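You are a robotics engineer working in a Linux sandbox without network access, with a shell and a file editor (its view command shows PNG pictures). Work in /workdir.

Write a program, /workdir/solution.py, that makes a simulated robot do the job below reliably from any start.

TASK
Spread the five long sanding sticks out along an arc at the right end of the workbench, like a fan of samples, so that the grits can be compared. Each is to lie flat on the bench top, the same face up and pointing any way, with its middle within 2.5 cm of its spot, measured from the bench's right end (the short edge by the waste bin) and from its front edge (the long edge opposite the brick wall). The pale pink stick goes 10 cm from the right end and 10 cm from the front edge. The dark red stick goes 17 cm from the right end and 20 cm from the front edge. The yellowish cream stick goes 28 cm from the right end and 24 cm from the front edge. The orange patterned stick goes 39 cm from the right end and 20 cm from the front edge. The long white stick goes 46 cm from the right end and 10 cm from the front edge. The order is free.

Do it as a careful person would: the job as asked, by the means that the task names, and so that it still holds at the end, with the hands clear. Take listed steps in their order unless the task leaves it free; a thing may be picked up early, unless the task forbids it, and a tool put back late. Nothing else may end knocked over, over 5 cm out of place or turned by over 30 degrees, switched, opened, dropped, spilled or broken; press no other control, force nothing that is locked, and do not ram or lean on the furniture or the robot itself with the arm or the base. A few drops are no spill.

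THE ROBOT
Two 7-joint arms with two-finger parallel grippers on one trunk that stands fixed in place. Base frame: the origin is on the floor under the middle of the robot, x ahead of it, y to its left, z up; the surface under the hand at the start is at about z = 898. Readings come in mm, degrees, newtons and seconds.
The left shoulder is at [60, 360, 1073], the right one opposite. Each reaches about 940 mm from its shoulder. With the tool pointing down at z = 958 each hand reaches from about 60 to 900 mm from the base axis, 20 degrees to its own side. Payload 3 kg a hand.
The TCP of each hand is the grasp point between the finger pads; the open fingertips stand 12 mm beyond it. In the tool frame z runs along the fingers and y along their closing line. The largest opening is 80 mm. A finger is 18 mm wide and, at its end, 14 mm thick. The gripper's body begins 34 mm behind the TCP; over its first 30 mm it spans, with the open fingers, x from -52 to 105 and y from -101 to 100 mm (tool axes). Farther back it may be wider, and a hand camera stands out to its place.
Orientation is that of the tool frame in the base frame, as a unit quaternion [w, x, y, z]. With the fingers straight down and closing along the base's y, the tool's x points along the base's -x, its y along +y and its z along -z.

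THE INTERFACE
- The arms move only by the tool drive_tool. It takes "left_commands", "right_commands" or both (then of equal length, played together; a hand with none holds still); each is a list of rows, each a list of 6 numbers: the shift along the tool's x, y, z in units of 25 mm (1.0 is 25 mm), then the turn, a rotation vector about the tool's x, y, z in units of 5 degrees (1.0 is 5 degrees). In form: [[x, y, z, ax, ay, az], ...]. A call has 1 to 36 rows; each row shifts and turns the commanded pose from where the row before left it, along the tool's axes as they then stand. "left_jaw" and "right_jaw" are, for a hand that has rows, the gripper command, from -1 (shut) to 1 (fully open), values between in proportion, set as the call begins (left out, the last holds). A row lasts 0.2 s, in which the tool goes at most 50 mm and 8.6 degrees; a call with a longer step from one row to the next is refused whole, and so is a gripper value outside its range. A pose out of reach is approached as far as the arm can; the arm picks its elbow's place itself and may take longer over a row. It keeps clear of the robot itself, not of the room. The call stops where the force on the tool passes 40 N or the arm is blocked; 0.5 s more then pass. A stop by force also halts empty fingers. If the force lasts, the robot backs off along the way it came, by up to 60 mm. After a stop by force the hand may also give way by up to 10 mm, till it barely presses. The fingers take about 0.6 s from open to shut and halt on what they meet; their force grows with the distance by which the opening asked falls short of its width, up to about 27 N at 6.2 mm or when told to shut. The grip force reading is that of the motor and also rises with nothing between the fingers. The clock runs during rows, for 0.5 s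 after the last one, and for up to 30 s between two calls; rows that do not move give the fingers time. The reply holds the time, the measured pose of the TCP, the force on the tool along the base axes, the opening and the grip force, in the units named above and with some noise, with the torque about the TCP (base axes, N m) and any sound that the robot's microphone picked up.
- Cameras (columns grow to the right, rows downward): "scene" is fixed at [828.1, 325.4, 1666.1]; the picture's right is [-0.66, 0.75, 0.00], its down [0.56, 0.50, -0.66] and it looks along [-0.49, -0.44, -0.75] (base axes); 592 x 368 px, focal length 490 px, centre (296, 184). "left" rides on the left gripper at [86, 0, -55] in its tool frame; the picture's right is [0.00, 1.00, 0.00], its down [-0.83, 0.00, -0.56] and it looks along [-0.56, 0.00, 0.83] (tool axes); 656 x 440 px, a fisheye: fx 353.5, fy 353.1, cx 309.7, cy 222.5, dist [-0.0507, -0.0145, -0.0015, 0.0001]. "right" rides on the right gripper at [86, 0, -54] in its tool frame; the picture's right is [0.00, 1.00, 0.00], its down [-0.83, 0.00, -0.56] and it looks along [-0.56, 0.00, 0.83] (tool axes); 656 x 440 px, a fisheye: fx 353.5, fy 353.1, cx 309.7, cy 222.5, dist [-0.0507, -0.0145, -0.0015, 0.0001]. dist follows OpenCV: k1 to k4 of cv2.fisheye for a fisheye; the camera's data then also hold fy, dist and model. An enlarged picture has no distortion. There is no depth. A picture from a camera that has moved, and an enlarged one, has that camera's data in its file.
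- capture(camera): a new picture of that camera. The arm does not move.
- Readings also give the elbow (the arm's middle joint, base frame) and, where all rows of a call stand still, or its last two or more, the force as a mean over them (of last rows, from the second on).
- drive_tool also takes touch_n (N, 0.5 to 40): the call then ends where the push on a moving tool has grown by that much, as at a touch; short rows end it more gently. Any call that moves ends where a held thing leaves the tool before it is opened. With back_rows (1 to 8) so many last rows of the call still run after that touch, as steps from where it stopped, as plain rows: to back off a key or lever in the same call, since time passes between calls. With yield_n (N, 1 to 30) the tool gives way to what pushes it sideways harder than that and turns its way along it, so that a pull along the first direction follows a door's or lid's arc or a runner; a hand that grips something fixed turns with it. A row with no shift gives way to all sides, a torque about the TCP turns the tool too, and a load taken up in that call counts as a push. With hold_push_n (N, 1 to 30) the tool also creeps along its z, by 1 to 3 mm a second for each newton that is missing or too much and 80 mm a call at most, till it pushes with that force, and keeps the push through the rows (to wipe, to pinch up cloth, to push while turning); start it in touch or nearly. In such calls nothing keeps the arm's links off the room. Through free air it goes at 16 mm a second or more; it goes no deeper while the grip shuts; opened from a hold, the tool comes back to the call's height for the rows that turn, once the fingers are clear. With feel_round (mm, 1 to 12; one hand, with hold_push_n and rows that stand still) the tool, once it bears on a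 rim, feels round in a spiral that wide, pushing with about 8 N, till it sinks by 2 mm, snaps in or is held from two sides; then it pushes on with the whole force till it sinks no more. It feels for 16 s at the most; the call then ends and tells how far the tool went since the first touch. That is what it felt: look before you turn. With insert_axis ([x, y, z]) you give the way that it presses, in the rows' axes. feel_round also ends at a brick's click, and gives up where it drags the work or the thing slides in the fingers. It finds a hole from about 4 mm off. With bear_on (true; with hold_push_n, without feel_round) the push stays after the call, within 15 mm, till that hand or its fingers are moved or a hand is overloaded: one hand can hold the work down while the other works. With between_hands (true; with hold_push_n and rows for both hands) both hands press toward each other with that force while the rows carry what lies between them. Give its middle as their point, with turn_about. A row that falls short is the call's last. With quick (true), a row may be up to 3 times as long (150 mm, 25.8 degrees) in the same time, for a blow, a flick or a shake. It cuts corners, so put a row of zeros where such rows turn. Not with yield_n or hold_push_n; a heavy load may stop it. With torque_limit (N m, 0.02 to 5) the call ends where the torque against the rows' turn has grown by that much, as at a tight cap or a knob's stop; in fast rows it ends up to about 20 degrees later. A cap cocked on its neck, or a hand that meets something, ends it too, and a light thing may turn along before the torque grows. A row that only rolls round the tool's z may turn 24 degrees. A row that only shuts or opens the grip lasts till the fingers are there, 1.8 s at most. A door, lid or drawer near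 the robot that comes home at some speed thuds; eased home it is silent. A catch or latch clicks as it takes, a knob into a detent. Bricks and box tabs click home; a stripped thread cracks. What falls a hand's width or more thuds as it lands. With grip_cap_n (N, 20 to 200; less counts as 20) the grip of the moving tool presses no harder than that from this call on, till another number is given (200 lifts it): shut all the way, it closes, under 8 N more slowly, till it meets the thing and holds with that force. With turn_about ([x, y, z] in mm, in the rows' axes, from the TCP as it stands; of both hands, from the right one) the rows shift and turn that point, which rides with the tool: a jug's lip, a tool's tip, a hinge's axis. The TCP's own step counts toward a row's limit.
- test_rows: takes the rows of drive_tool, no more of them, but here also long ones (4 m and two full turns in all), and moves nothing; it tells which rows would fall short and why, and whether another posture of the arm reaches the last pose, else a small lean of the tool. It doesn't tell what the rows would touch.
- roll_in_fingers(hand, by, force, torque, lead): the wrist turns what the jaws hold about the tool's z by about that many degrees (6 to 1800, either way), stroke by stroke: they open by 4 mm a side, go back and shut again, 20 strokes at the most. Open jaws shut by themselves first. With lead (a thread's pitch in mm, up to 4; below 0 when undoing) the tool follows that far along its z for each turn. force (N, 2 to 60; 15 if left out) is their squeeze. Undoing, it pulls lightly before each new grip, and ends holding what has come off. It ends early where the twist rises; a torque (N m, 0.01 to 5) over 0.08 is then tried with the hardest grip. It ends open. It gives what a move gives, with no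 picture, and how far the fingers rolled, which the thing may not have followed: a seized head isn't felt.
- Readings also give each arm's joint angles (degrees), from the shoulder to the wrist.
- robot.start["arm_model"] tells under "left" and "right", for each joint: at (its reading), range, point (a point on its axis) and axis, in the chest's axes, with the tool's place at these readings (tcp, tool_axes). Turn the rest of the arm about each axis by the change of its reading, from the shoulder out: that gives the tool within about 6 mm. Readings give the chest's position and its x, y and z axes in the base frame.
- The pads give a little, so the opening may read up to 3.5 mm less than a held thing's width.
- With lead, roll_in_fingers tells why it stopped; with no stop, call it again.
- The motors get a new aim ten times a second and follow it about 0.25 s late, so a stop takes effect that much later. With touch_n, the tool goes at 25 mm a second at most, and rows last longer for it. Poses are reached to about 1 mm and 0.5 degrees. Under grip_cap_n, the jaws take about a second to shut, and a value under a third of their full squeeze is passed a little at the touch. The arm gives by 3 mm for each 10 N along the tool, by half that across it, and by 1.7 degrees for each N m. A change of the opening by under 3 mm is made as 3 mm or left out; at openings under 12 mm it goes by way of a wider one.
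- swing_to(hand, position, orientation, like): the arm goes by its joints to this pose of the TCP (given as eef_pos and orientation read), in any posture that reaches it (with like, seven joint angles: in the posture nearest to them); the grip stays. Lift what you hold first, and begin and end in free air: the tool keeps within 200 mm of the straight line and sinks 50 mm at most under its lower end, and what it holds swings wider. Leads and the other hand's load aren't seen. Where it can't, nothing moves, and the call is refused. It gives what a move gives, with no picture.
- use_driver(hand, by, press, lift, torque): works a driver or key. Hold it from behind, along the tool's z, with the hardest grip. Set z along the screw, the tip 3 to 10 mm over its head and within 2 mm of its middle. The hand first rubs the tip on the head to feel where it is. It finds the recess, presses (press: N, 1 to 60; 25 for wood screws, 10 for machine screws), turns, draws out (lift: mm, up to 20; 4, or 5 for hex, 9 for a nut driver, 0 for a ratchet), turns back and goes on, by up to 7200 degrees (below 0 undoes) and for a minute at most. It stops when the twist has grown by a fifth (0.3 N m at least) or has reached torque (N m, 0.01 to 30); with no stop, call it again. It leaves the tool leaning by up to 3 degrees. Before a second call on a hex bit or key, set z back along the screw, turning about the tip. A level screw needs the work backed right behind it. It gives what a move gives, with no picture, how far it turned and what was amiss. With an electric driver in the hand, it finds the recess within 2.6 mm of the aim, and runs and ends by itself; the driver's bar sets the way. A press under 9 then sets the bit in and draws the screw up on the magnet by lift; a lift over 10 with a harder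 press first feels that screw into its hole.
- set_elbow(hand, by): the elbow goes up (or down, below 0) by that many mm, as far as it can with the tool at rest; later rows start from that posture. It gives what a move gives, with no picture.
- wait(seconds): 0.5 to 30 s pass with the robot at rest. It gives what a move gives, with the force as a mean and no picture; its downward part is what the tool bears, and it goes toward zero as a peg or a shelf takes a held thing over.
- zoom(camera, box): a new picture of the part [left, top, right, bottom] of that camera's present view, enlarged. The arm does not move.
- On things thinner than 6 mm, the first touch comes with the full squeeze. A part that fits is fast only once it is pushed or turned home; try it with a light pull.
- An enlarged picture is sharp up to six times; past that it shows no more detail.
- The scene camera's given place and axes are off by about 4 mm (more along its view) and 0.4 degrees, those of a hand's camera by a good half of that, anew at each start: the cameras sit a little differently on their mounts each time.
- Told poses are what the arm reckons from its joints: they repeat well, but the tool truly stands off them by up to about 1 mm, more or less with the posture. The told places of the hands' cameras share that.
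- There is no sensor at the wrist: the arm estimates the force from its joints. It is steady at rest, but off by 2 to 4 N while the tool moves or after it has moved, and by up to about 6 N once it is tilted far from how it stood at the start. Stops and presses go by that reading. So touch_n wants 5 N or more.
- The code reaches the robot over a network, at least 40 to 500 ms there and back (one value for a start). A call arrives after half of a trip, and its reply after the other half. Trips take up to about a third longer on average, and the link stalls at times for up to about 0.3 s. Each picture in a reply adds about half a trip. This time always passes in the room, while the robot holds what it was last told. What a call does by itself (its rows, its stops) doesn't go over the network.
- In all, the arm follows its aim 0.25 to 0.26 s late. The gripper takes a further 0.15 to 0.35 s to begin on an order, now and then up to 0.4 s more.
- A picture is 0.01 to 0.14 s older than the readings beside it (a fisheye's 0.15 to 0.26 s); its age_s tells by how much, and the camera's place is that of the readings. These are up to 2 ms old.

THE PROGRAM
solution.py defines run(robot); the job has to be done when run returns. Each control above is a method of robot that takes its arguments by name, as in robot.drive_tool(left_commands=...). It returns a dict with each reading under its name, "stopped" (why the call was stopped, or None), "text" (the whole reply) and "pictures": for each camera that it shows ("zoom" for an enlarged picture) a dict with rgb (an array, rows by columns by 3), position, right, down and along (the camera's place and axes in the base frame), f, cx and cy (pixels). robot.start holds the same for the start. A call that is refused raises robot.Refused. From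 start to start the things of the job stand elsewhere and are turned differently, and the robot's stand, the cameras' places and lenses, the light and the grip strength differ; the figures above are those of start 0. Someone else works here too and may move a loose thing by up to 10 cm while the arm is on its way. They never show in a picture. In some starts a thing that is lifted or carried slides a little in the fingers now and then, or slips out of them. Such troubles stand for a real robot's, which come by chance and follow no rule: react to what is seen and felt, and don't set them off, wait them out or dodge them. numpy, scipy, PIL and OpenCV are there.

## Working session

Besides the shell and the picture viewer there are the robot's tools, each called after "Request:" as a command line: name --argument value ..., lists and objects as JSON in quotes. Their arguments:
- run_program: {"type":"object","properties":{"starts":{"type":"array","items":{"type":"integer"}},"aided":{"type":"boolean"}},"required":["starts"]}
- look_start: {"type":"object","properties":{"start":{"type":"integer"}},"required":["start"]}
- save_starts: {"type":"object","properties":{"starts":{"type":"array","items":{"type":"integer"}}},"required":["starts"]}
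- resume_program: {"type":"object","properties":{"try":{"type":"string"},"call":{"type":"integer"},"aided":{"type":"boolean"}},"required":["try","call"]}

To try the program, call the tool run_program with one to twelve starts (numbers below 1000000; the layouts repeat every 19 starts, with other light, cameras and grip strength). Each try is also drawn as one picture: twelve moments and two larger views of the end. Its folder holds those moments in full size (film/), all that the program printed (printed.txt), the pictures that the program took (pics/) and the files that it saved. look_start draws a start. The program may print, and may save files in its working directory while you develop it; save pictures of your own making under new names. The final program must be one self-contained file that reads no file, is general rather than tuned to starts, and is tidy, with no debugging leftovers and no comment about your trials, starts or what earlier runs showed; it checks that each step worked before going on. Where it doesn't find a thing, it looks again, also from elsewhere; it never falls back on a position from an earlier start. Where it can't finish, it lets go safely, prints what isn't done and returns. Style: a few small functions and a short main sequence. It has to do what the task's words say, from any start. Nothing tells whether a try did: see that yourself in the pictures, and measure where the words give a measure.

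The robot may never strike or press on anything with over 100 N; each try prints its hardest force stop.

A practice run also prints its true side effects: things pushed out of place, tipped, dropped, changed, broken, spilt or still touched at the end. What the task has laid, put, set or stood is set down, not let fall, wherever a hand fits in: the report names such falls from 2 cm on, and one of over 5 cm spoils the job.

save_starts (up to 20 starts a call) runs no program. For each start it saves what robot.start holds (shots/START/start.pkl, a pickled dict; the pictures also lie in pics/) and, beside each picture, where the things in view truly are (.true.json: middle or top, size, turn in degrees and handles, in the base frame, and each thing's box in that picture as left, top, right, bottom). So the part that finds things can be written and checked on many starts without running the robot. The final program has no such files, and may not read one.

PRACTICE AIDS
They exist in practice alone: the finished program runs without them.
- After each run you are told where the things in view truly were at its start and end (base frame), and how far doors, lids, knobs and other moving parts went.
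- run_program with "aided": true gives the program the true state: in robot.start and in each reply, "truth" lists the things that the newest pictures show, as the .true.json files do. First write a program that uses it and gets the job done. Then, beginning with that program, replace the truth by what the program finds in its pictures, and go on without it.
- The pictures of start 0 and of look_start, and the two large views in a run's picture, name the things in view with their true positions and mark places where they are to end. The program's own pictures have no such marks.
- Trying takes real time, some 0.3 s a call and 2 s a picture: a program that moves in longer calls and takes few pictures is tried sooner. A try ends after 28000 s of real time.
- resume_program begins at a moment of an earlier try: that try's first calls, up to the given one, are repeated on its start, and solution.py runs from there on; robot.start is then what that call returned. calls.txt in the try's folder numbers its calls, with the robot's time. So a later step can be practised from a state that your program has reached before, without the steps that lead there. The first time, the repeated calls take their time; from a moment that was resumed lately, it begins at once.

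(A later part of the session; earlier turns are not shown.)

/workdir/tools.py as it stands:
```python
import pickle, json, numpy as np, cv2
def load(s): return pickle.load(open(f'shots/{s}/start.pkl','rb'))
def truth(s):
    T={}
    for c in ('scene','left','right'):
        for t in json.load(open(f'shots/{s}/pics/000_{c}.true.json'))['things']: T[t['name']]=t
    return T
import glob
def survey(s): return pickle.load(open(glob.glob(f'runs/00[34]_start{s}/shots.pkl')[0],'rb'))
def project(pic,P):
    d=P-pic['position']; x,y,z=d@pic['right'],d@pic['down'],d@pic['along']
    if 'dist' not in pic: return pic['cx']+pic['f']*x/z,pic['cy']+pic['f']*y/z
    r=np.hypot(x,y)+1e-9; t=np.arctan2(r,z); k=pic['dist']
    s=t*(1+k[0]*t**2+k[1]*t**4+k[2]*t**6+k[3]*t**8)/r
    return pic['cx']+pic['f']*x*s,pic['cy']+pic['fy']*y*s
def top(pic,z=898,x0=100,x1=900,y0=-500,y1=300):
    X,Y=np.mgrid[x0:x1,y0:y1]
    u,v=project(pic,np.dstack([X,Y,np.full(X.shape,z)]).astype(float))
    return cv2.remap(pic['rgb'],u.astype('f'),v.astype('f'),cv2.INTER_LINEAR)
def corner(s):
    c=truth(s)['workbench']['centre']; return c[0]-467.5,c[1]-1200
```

View /workdir/pics/t.png

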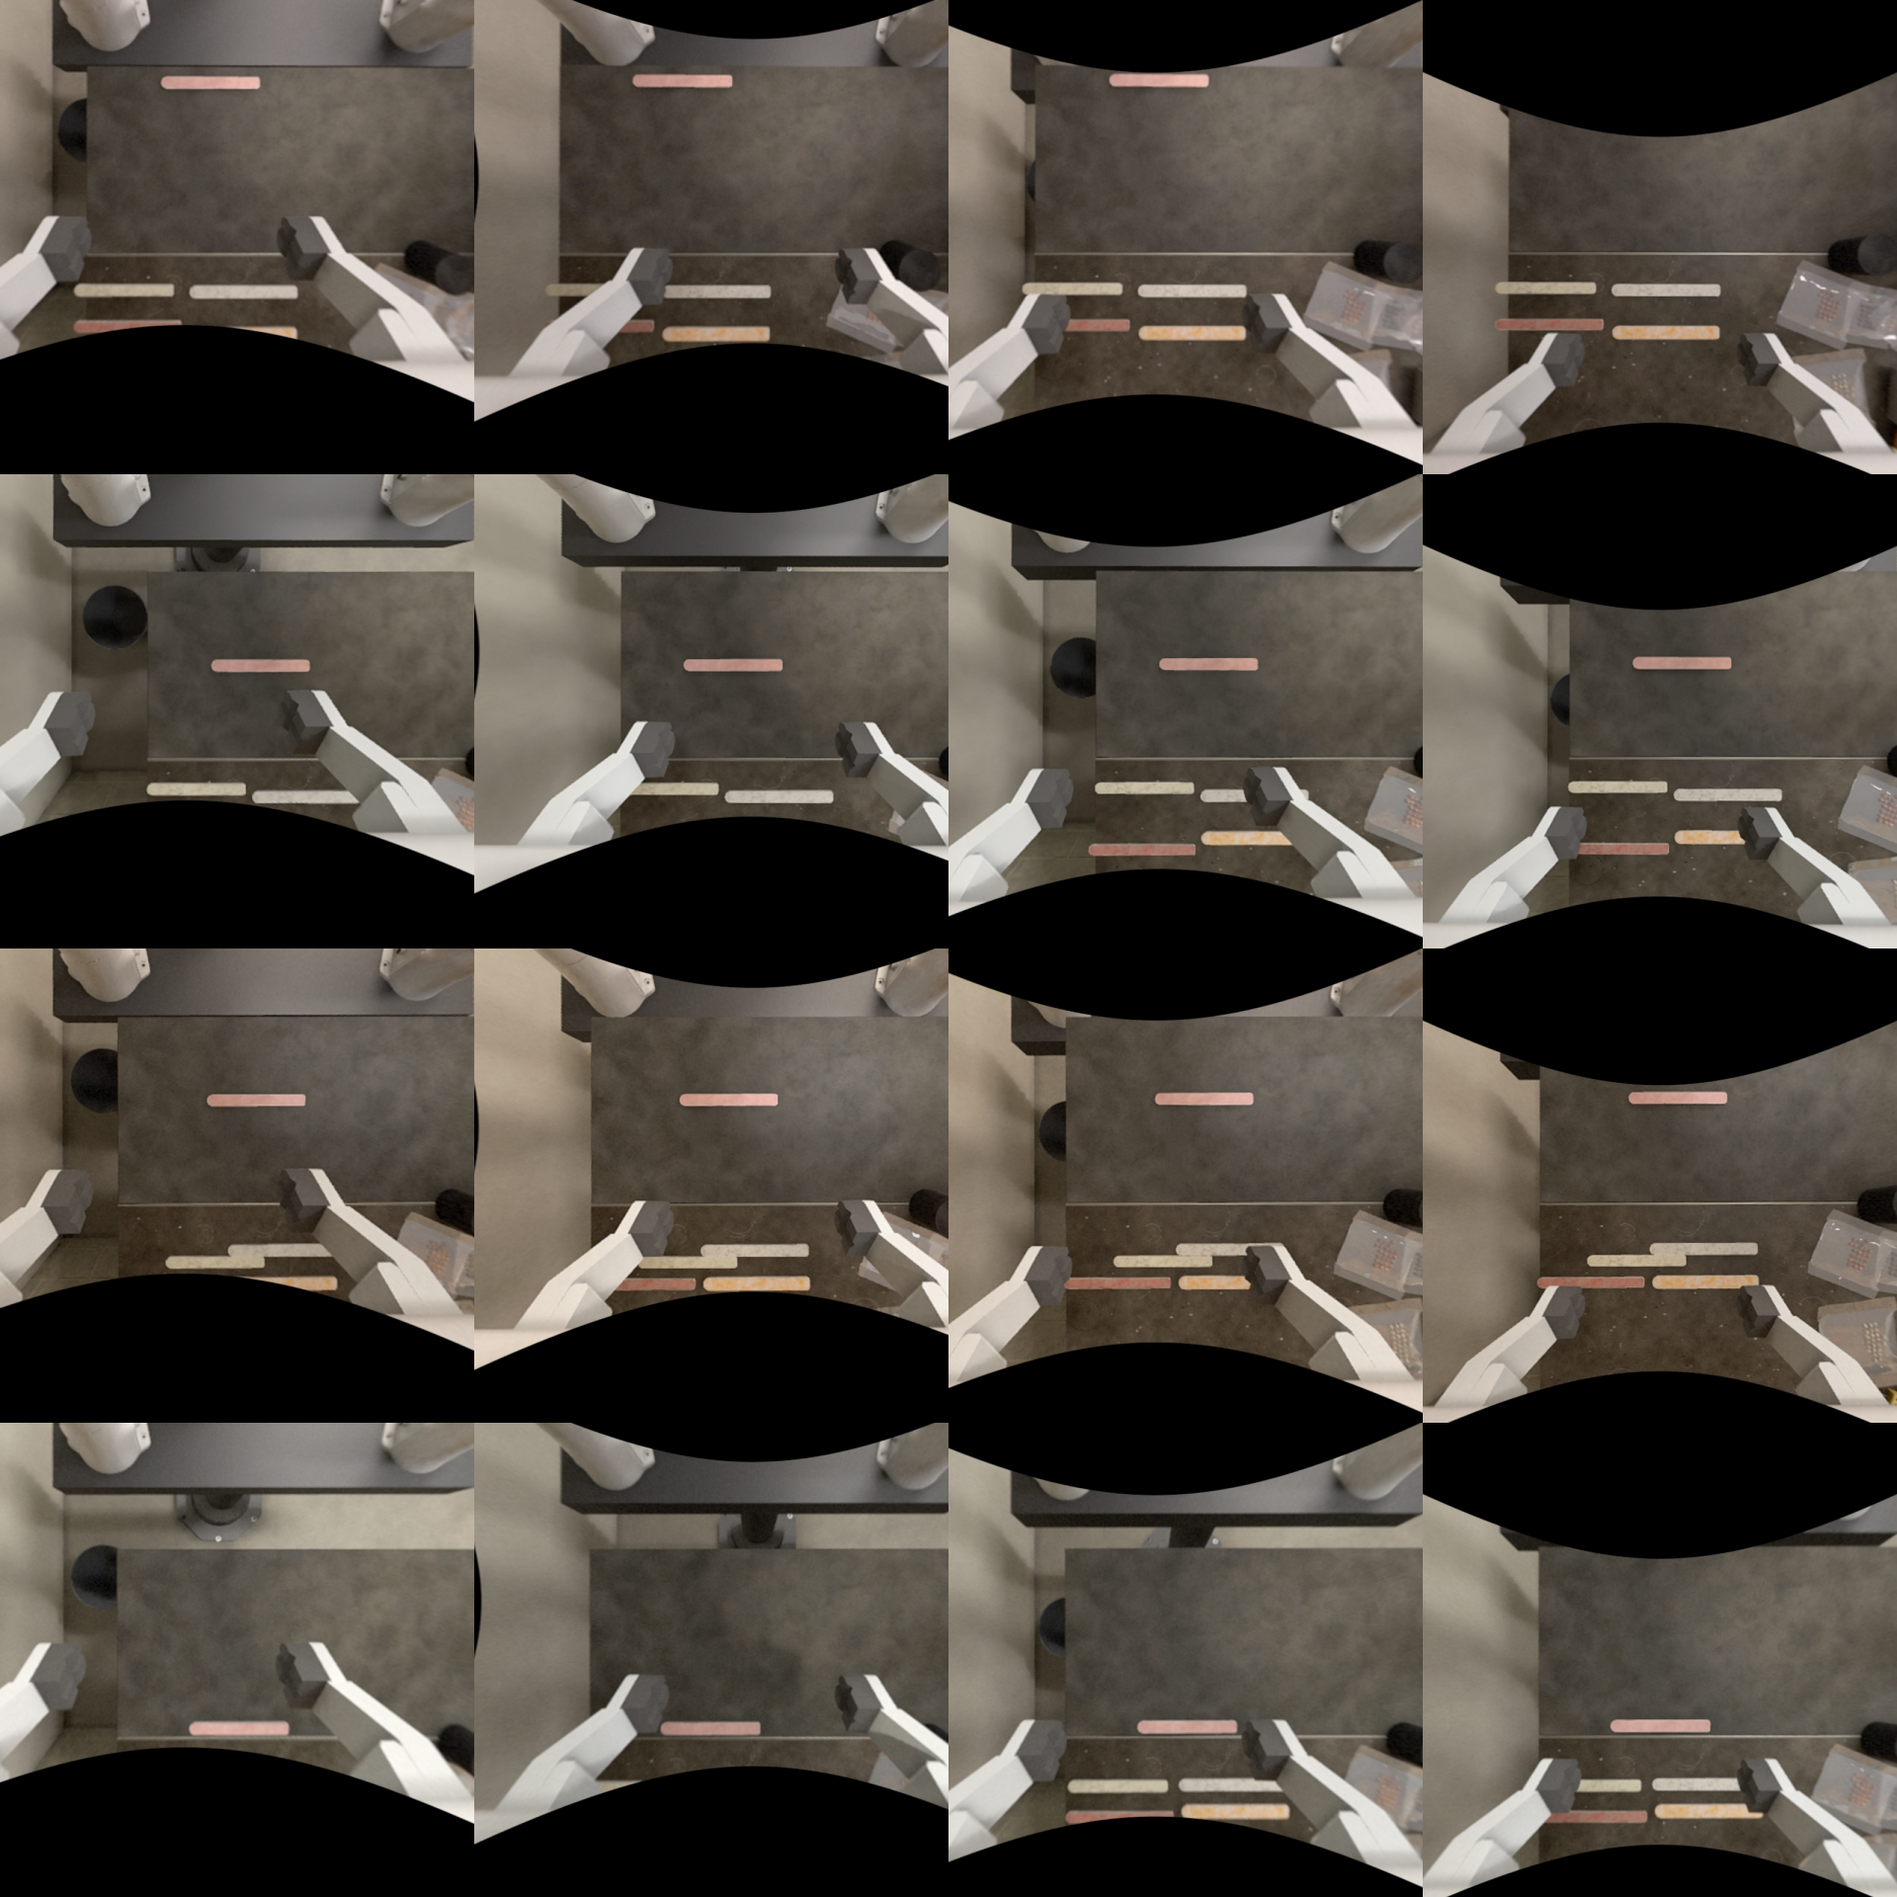

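View /workdir/pics/t2.png

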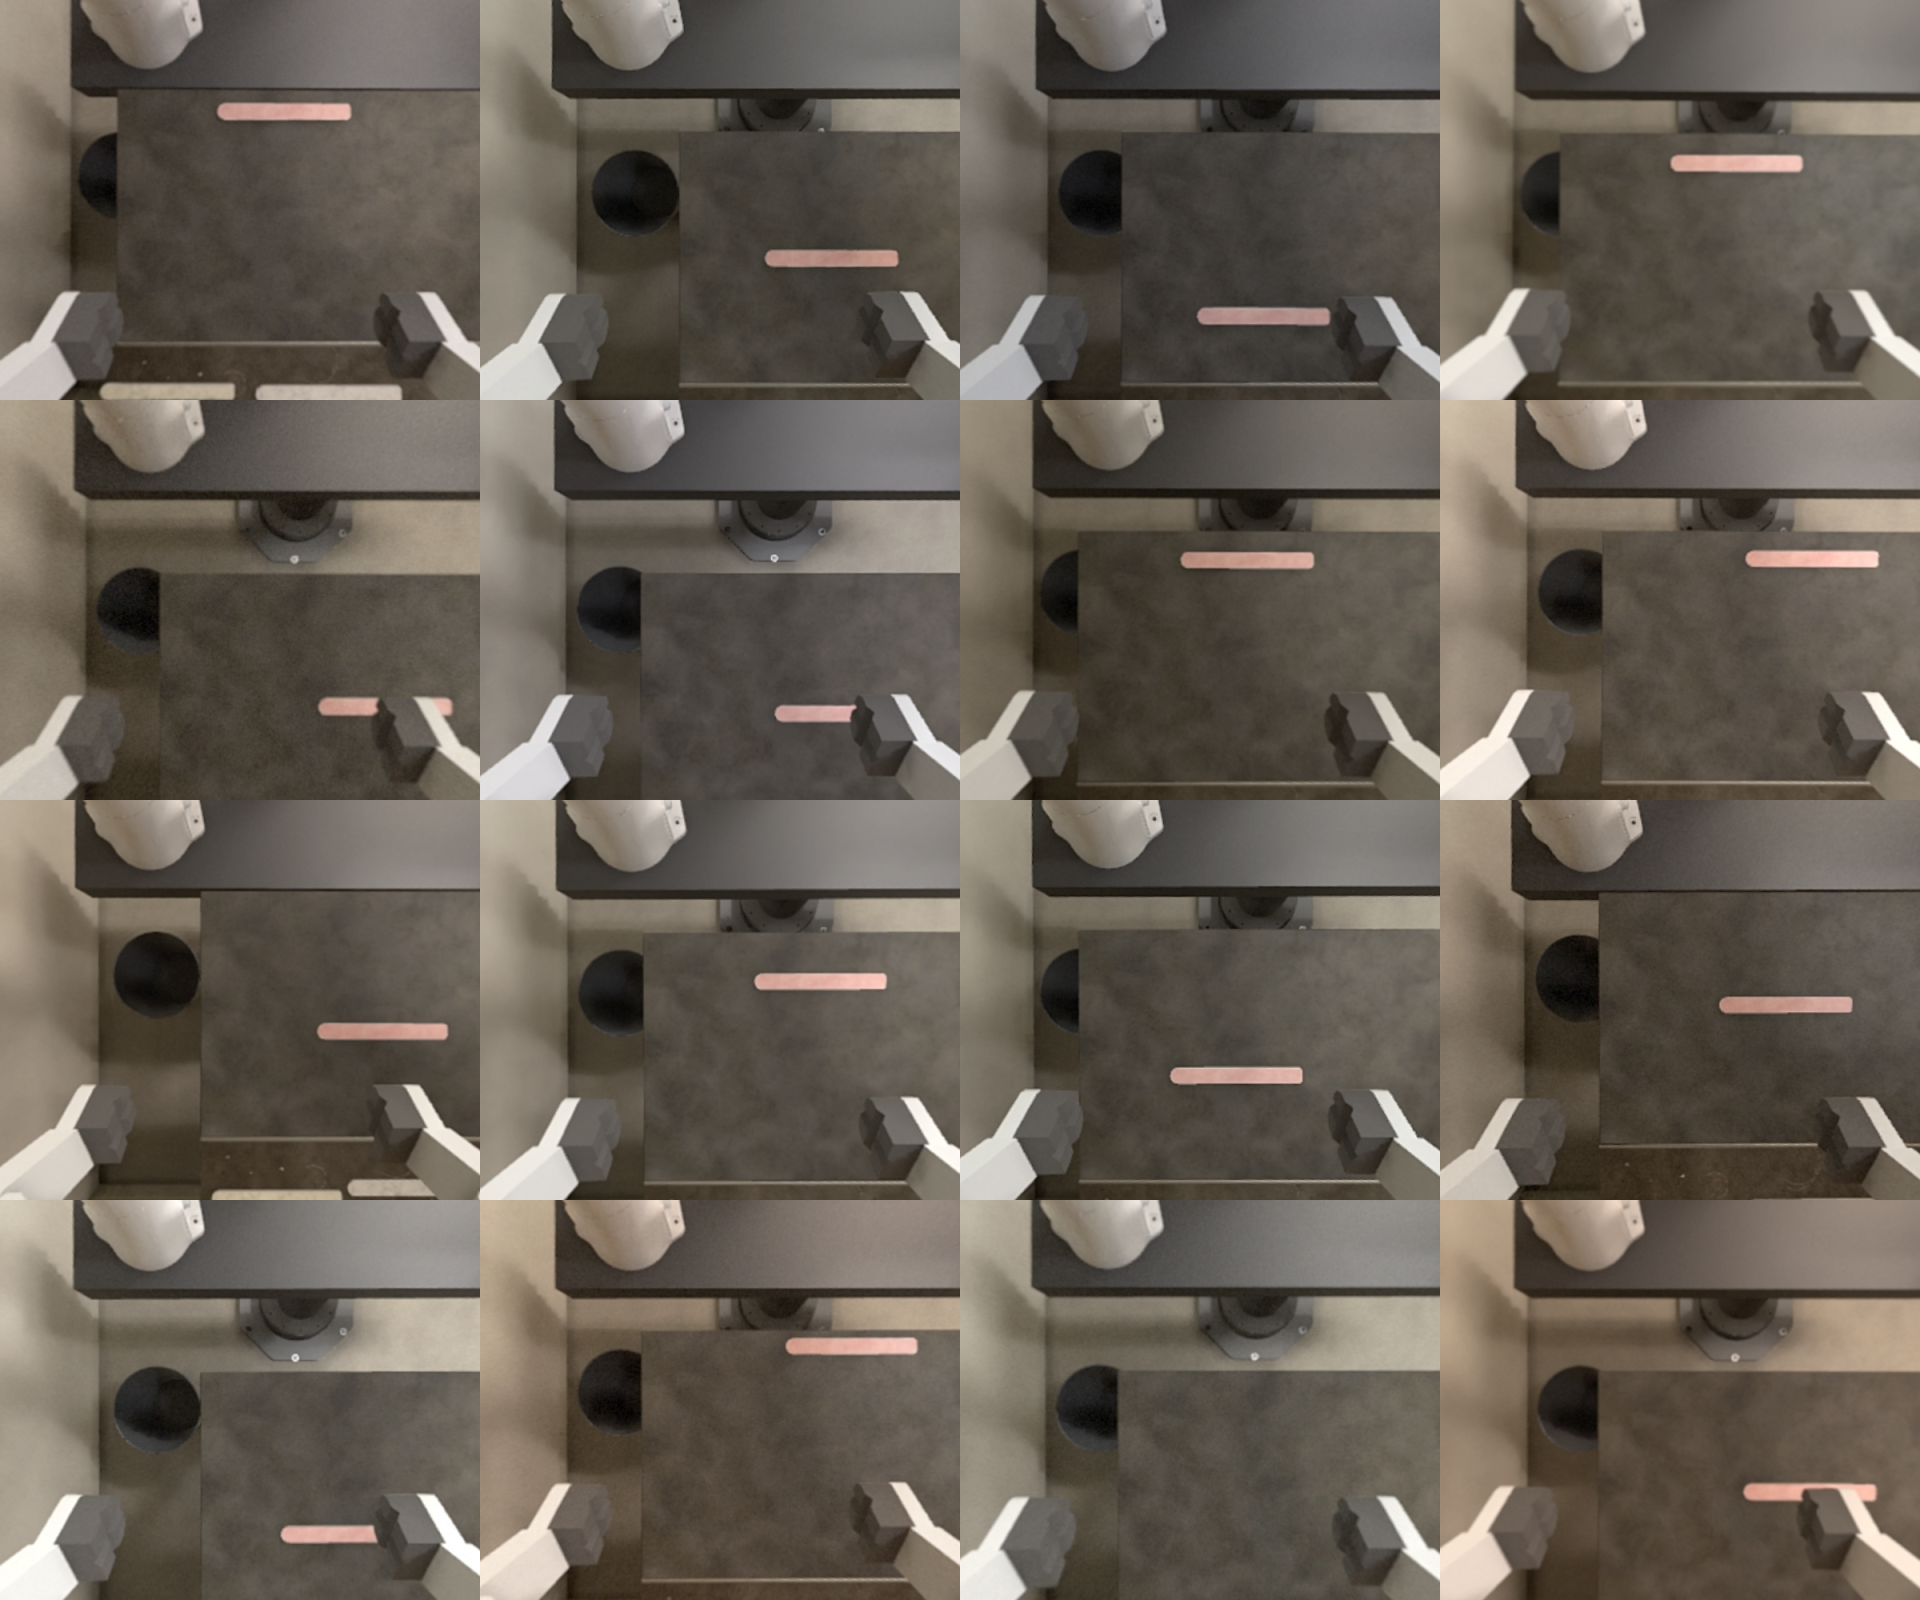

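```bash
cd /workdir; cat > vis.py <<'E'
import itertools
from collections import namedtuple
import cv2
import numpy as np
from scipy.ndimage import gaussian_filter, gaussian_filter1d

BENCH_Z = 898.0
THICKNESS = 3.0
FINGER_ROW = 298
Stick = namedtuple("Stick", "middle angle length width colour")

def heading(angle):
    return np.array([np.cos(np.radians(angle)), np.sin(np.radians(angle))])

def grid(origin, angle, along, across):
    return (origin + np.asarray(along)[:, None, None] * heading(angle)
            + np.asarray(across)[None, :, None] * heading(angle + 90))

def sample(picture, points, z):
    ray = np.dstack([points, np.full(points.shape[:2], z)]) - picture["position"]
    x, y, depth = (ray @ picture[axis] for axis in ("right", "down", "along"))
    radius = np.hypot(x, y) + 1e-9
    off = np.arctan2(radius, depth)
    scale = off * np.polyval([*picture["dist"][::-1], 1], off ** 2) / radius
    u = picture["cx"] + picture["f"] * x * scale
    v = picture["cy"] + picture["fy"] * y * scale
    seen = (u > 1) & (u < picture["rgb"].shape[1] - 2) & (v > 1) & (v < FINGER_ROW) & (off < 0.98)
    rgb = cv2.remap(np.float32(picture["rgb"]), np.float32(u), np.float32(v), cv2.INTER_LINEAR, borderMode=cv2.BORDER_REPLICATE)
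    return np.log(rgb + 8), seen

def find_corner(pictures, dbg=False):
    xs, ys = np.arange(150., 760), np.arange(-520., 360)
    best = (0, None, None)
    for turn in np.arange(-8, 8.1, 1):
        points = grid(np.zeros(2), turn, xs, ys)
        views = [sample(p, points, BENCH_Z) for p in pictures]
        score = []
        for order, size in (((1, 0), (401, 1)), ((0, 1), (1, 251))):
            steps = [np.where(seen, np.abs(gaussian_filter(c.mean(2), 2, order=order)), np.nan) for c, seen in views]
            common = np.where(np.isfinite(steps).sum(0) > 1, np.fmin.reduce(steps), 0)
            score.append(cv2.blur(np.tanh(common / 0.015), size, anchor=(0, 0), borderType=cv2.BORDER_CONSTANT))
        both = np.sqrt(np.clip(score[0] * score[1], 0, None))[:330]
        i, j = np.unravel_index(both.argmax(), both.shape)
        if both[i, j] > best[0]:
            best = both[i, j], points[i, j], turn
            b2 = both.copy(); b2[max(0,i-10):i+10, max(0,j-10):j+10] = 0
    return best + (b2.max(),)
E
cat > t1.py <<'E'
from tools import *
import vis,time
for s in range(19):
    t=time.time()
    sc,c,turn,sec=vis.find_corner(survey(s)[:3])
    print(s,round(sc,2),round(sec,2),(c-corner(s)).round(1),turn,round(time.time()-t,1))
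E
python3 t1.py
```

```text
0 0.89 0.71 [-4.5 -3. ] 0.0 2.9
1 0.94 0.63 [-1.5 -2. ] 0.0 2.7
2 0.92 0.68 [-0.5  1. ] 0.0 2.9
3 0.94 0.74 [2.5 0. ] 0.0 2.7
4 0.86 0.67 [ 1.5 -1. ] 0.0 3.0
5 0.87 0.66 [0.5 1. ] 0.0 2.9
6 0.94 0.72 [-2.5 -2. ] 0.0 2.8
7 0.92 0.68 [-2.5  3. ] 0.0 2.7
8 0.89 0.51 [1.5 3. ] 0.0 2.9
9 0.92 0.68 [0.5 4. ] 0.0 2.9
10 0.92 0.71 [-3.5 -3. ] 0.0 3.0
11 0.9 0.59 [-0.5 -2. ] 0.0 2.9
12 0.84 0.59 [-1.5 -1. ] 0.0 3.0
13 0.92 0.67 [-2.5  1. ] 0.0 3.0
14 0.87 0.66 [-2.5 -4. ] 0.0 2.7
15 0.87 0.67 [-2.5 -2. ] 0.0 2.6
16 0.93 0.67 [-0.5 -2. ] 0.0 2.6
17 0.93 0.66 [-1.5  0. ] 0.0 2.6
18 0.92 0.74 [ 6.8 -0.3] 1.0 2.8
```

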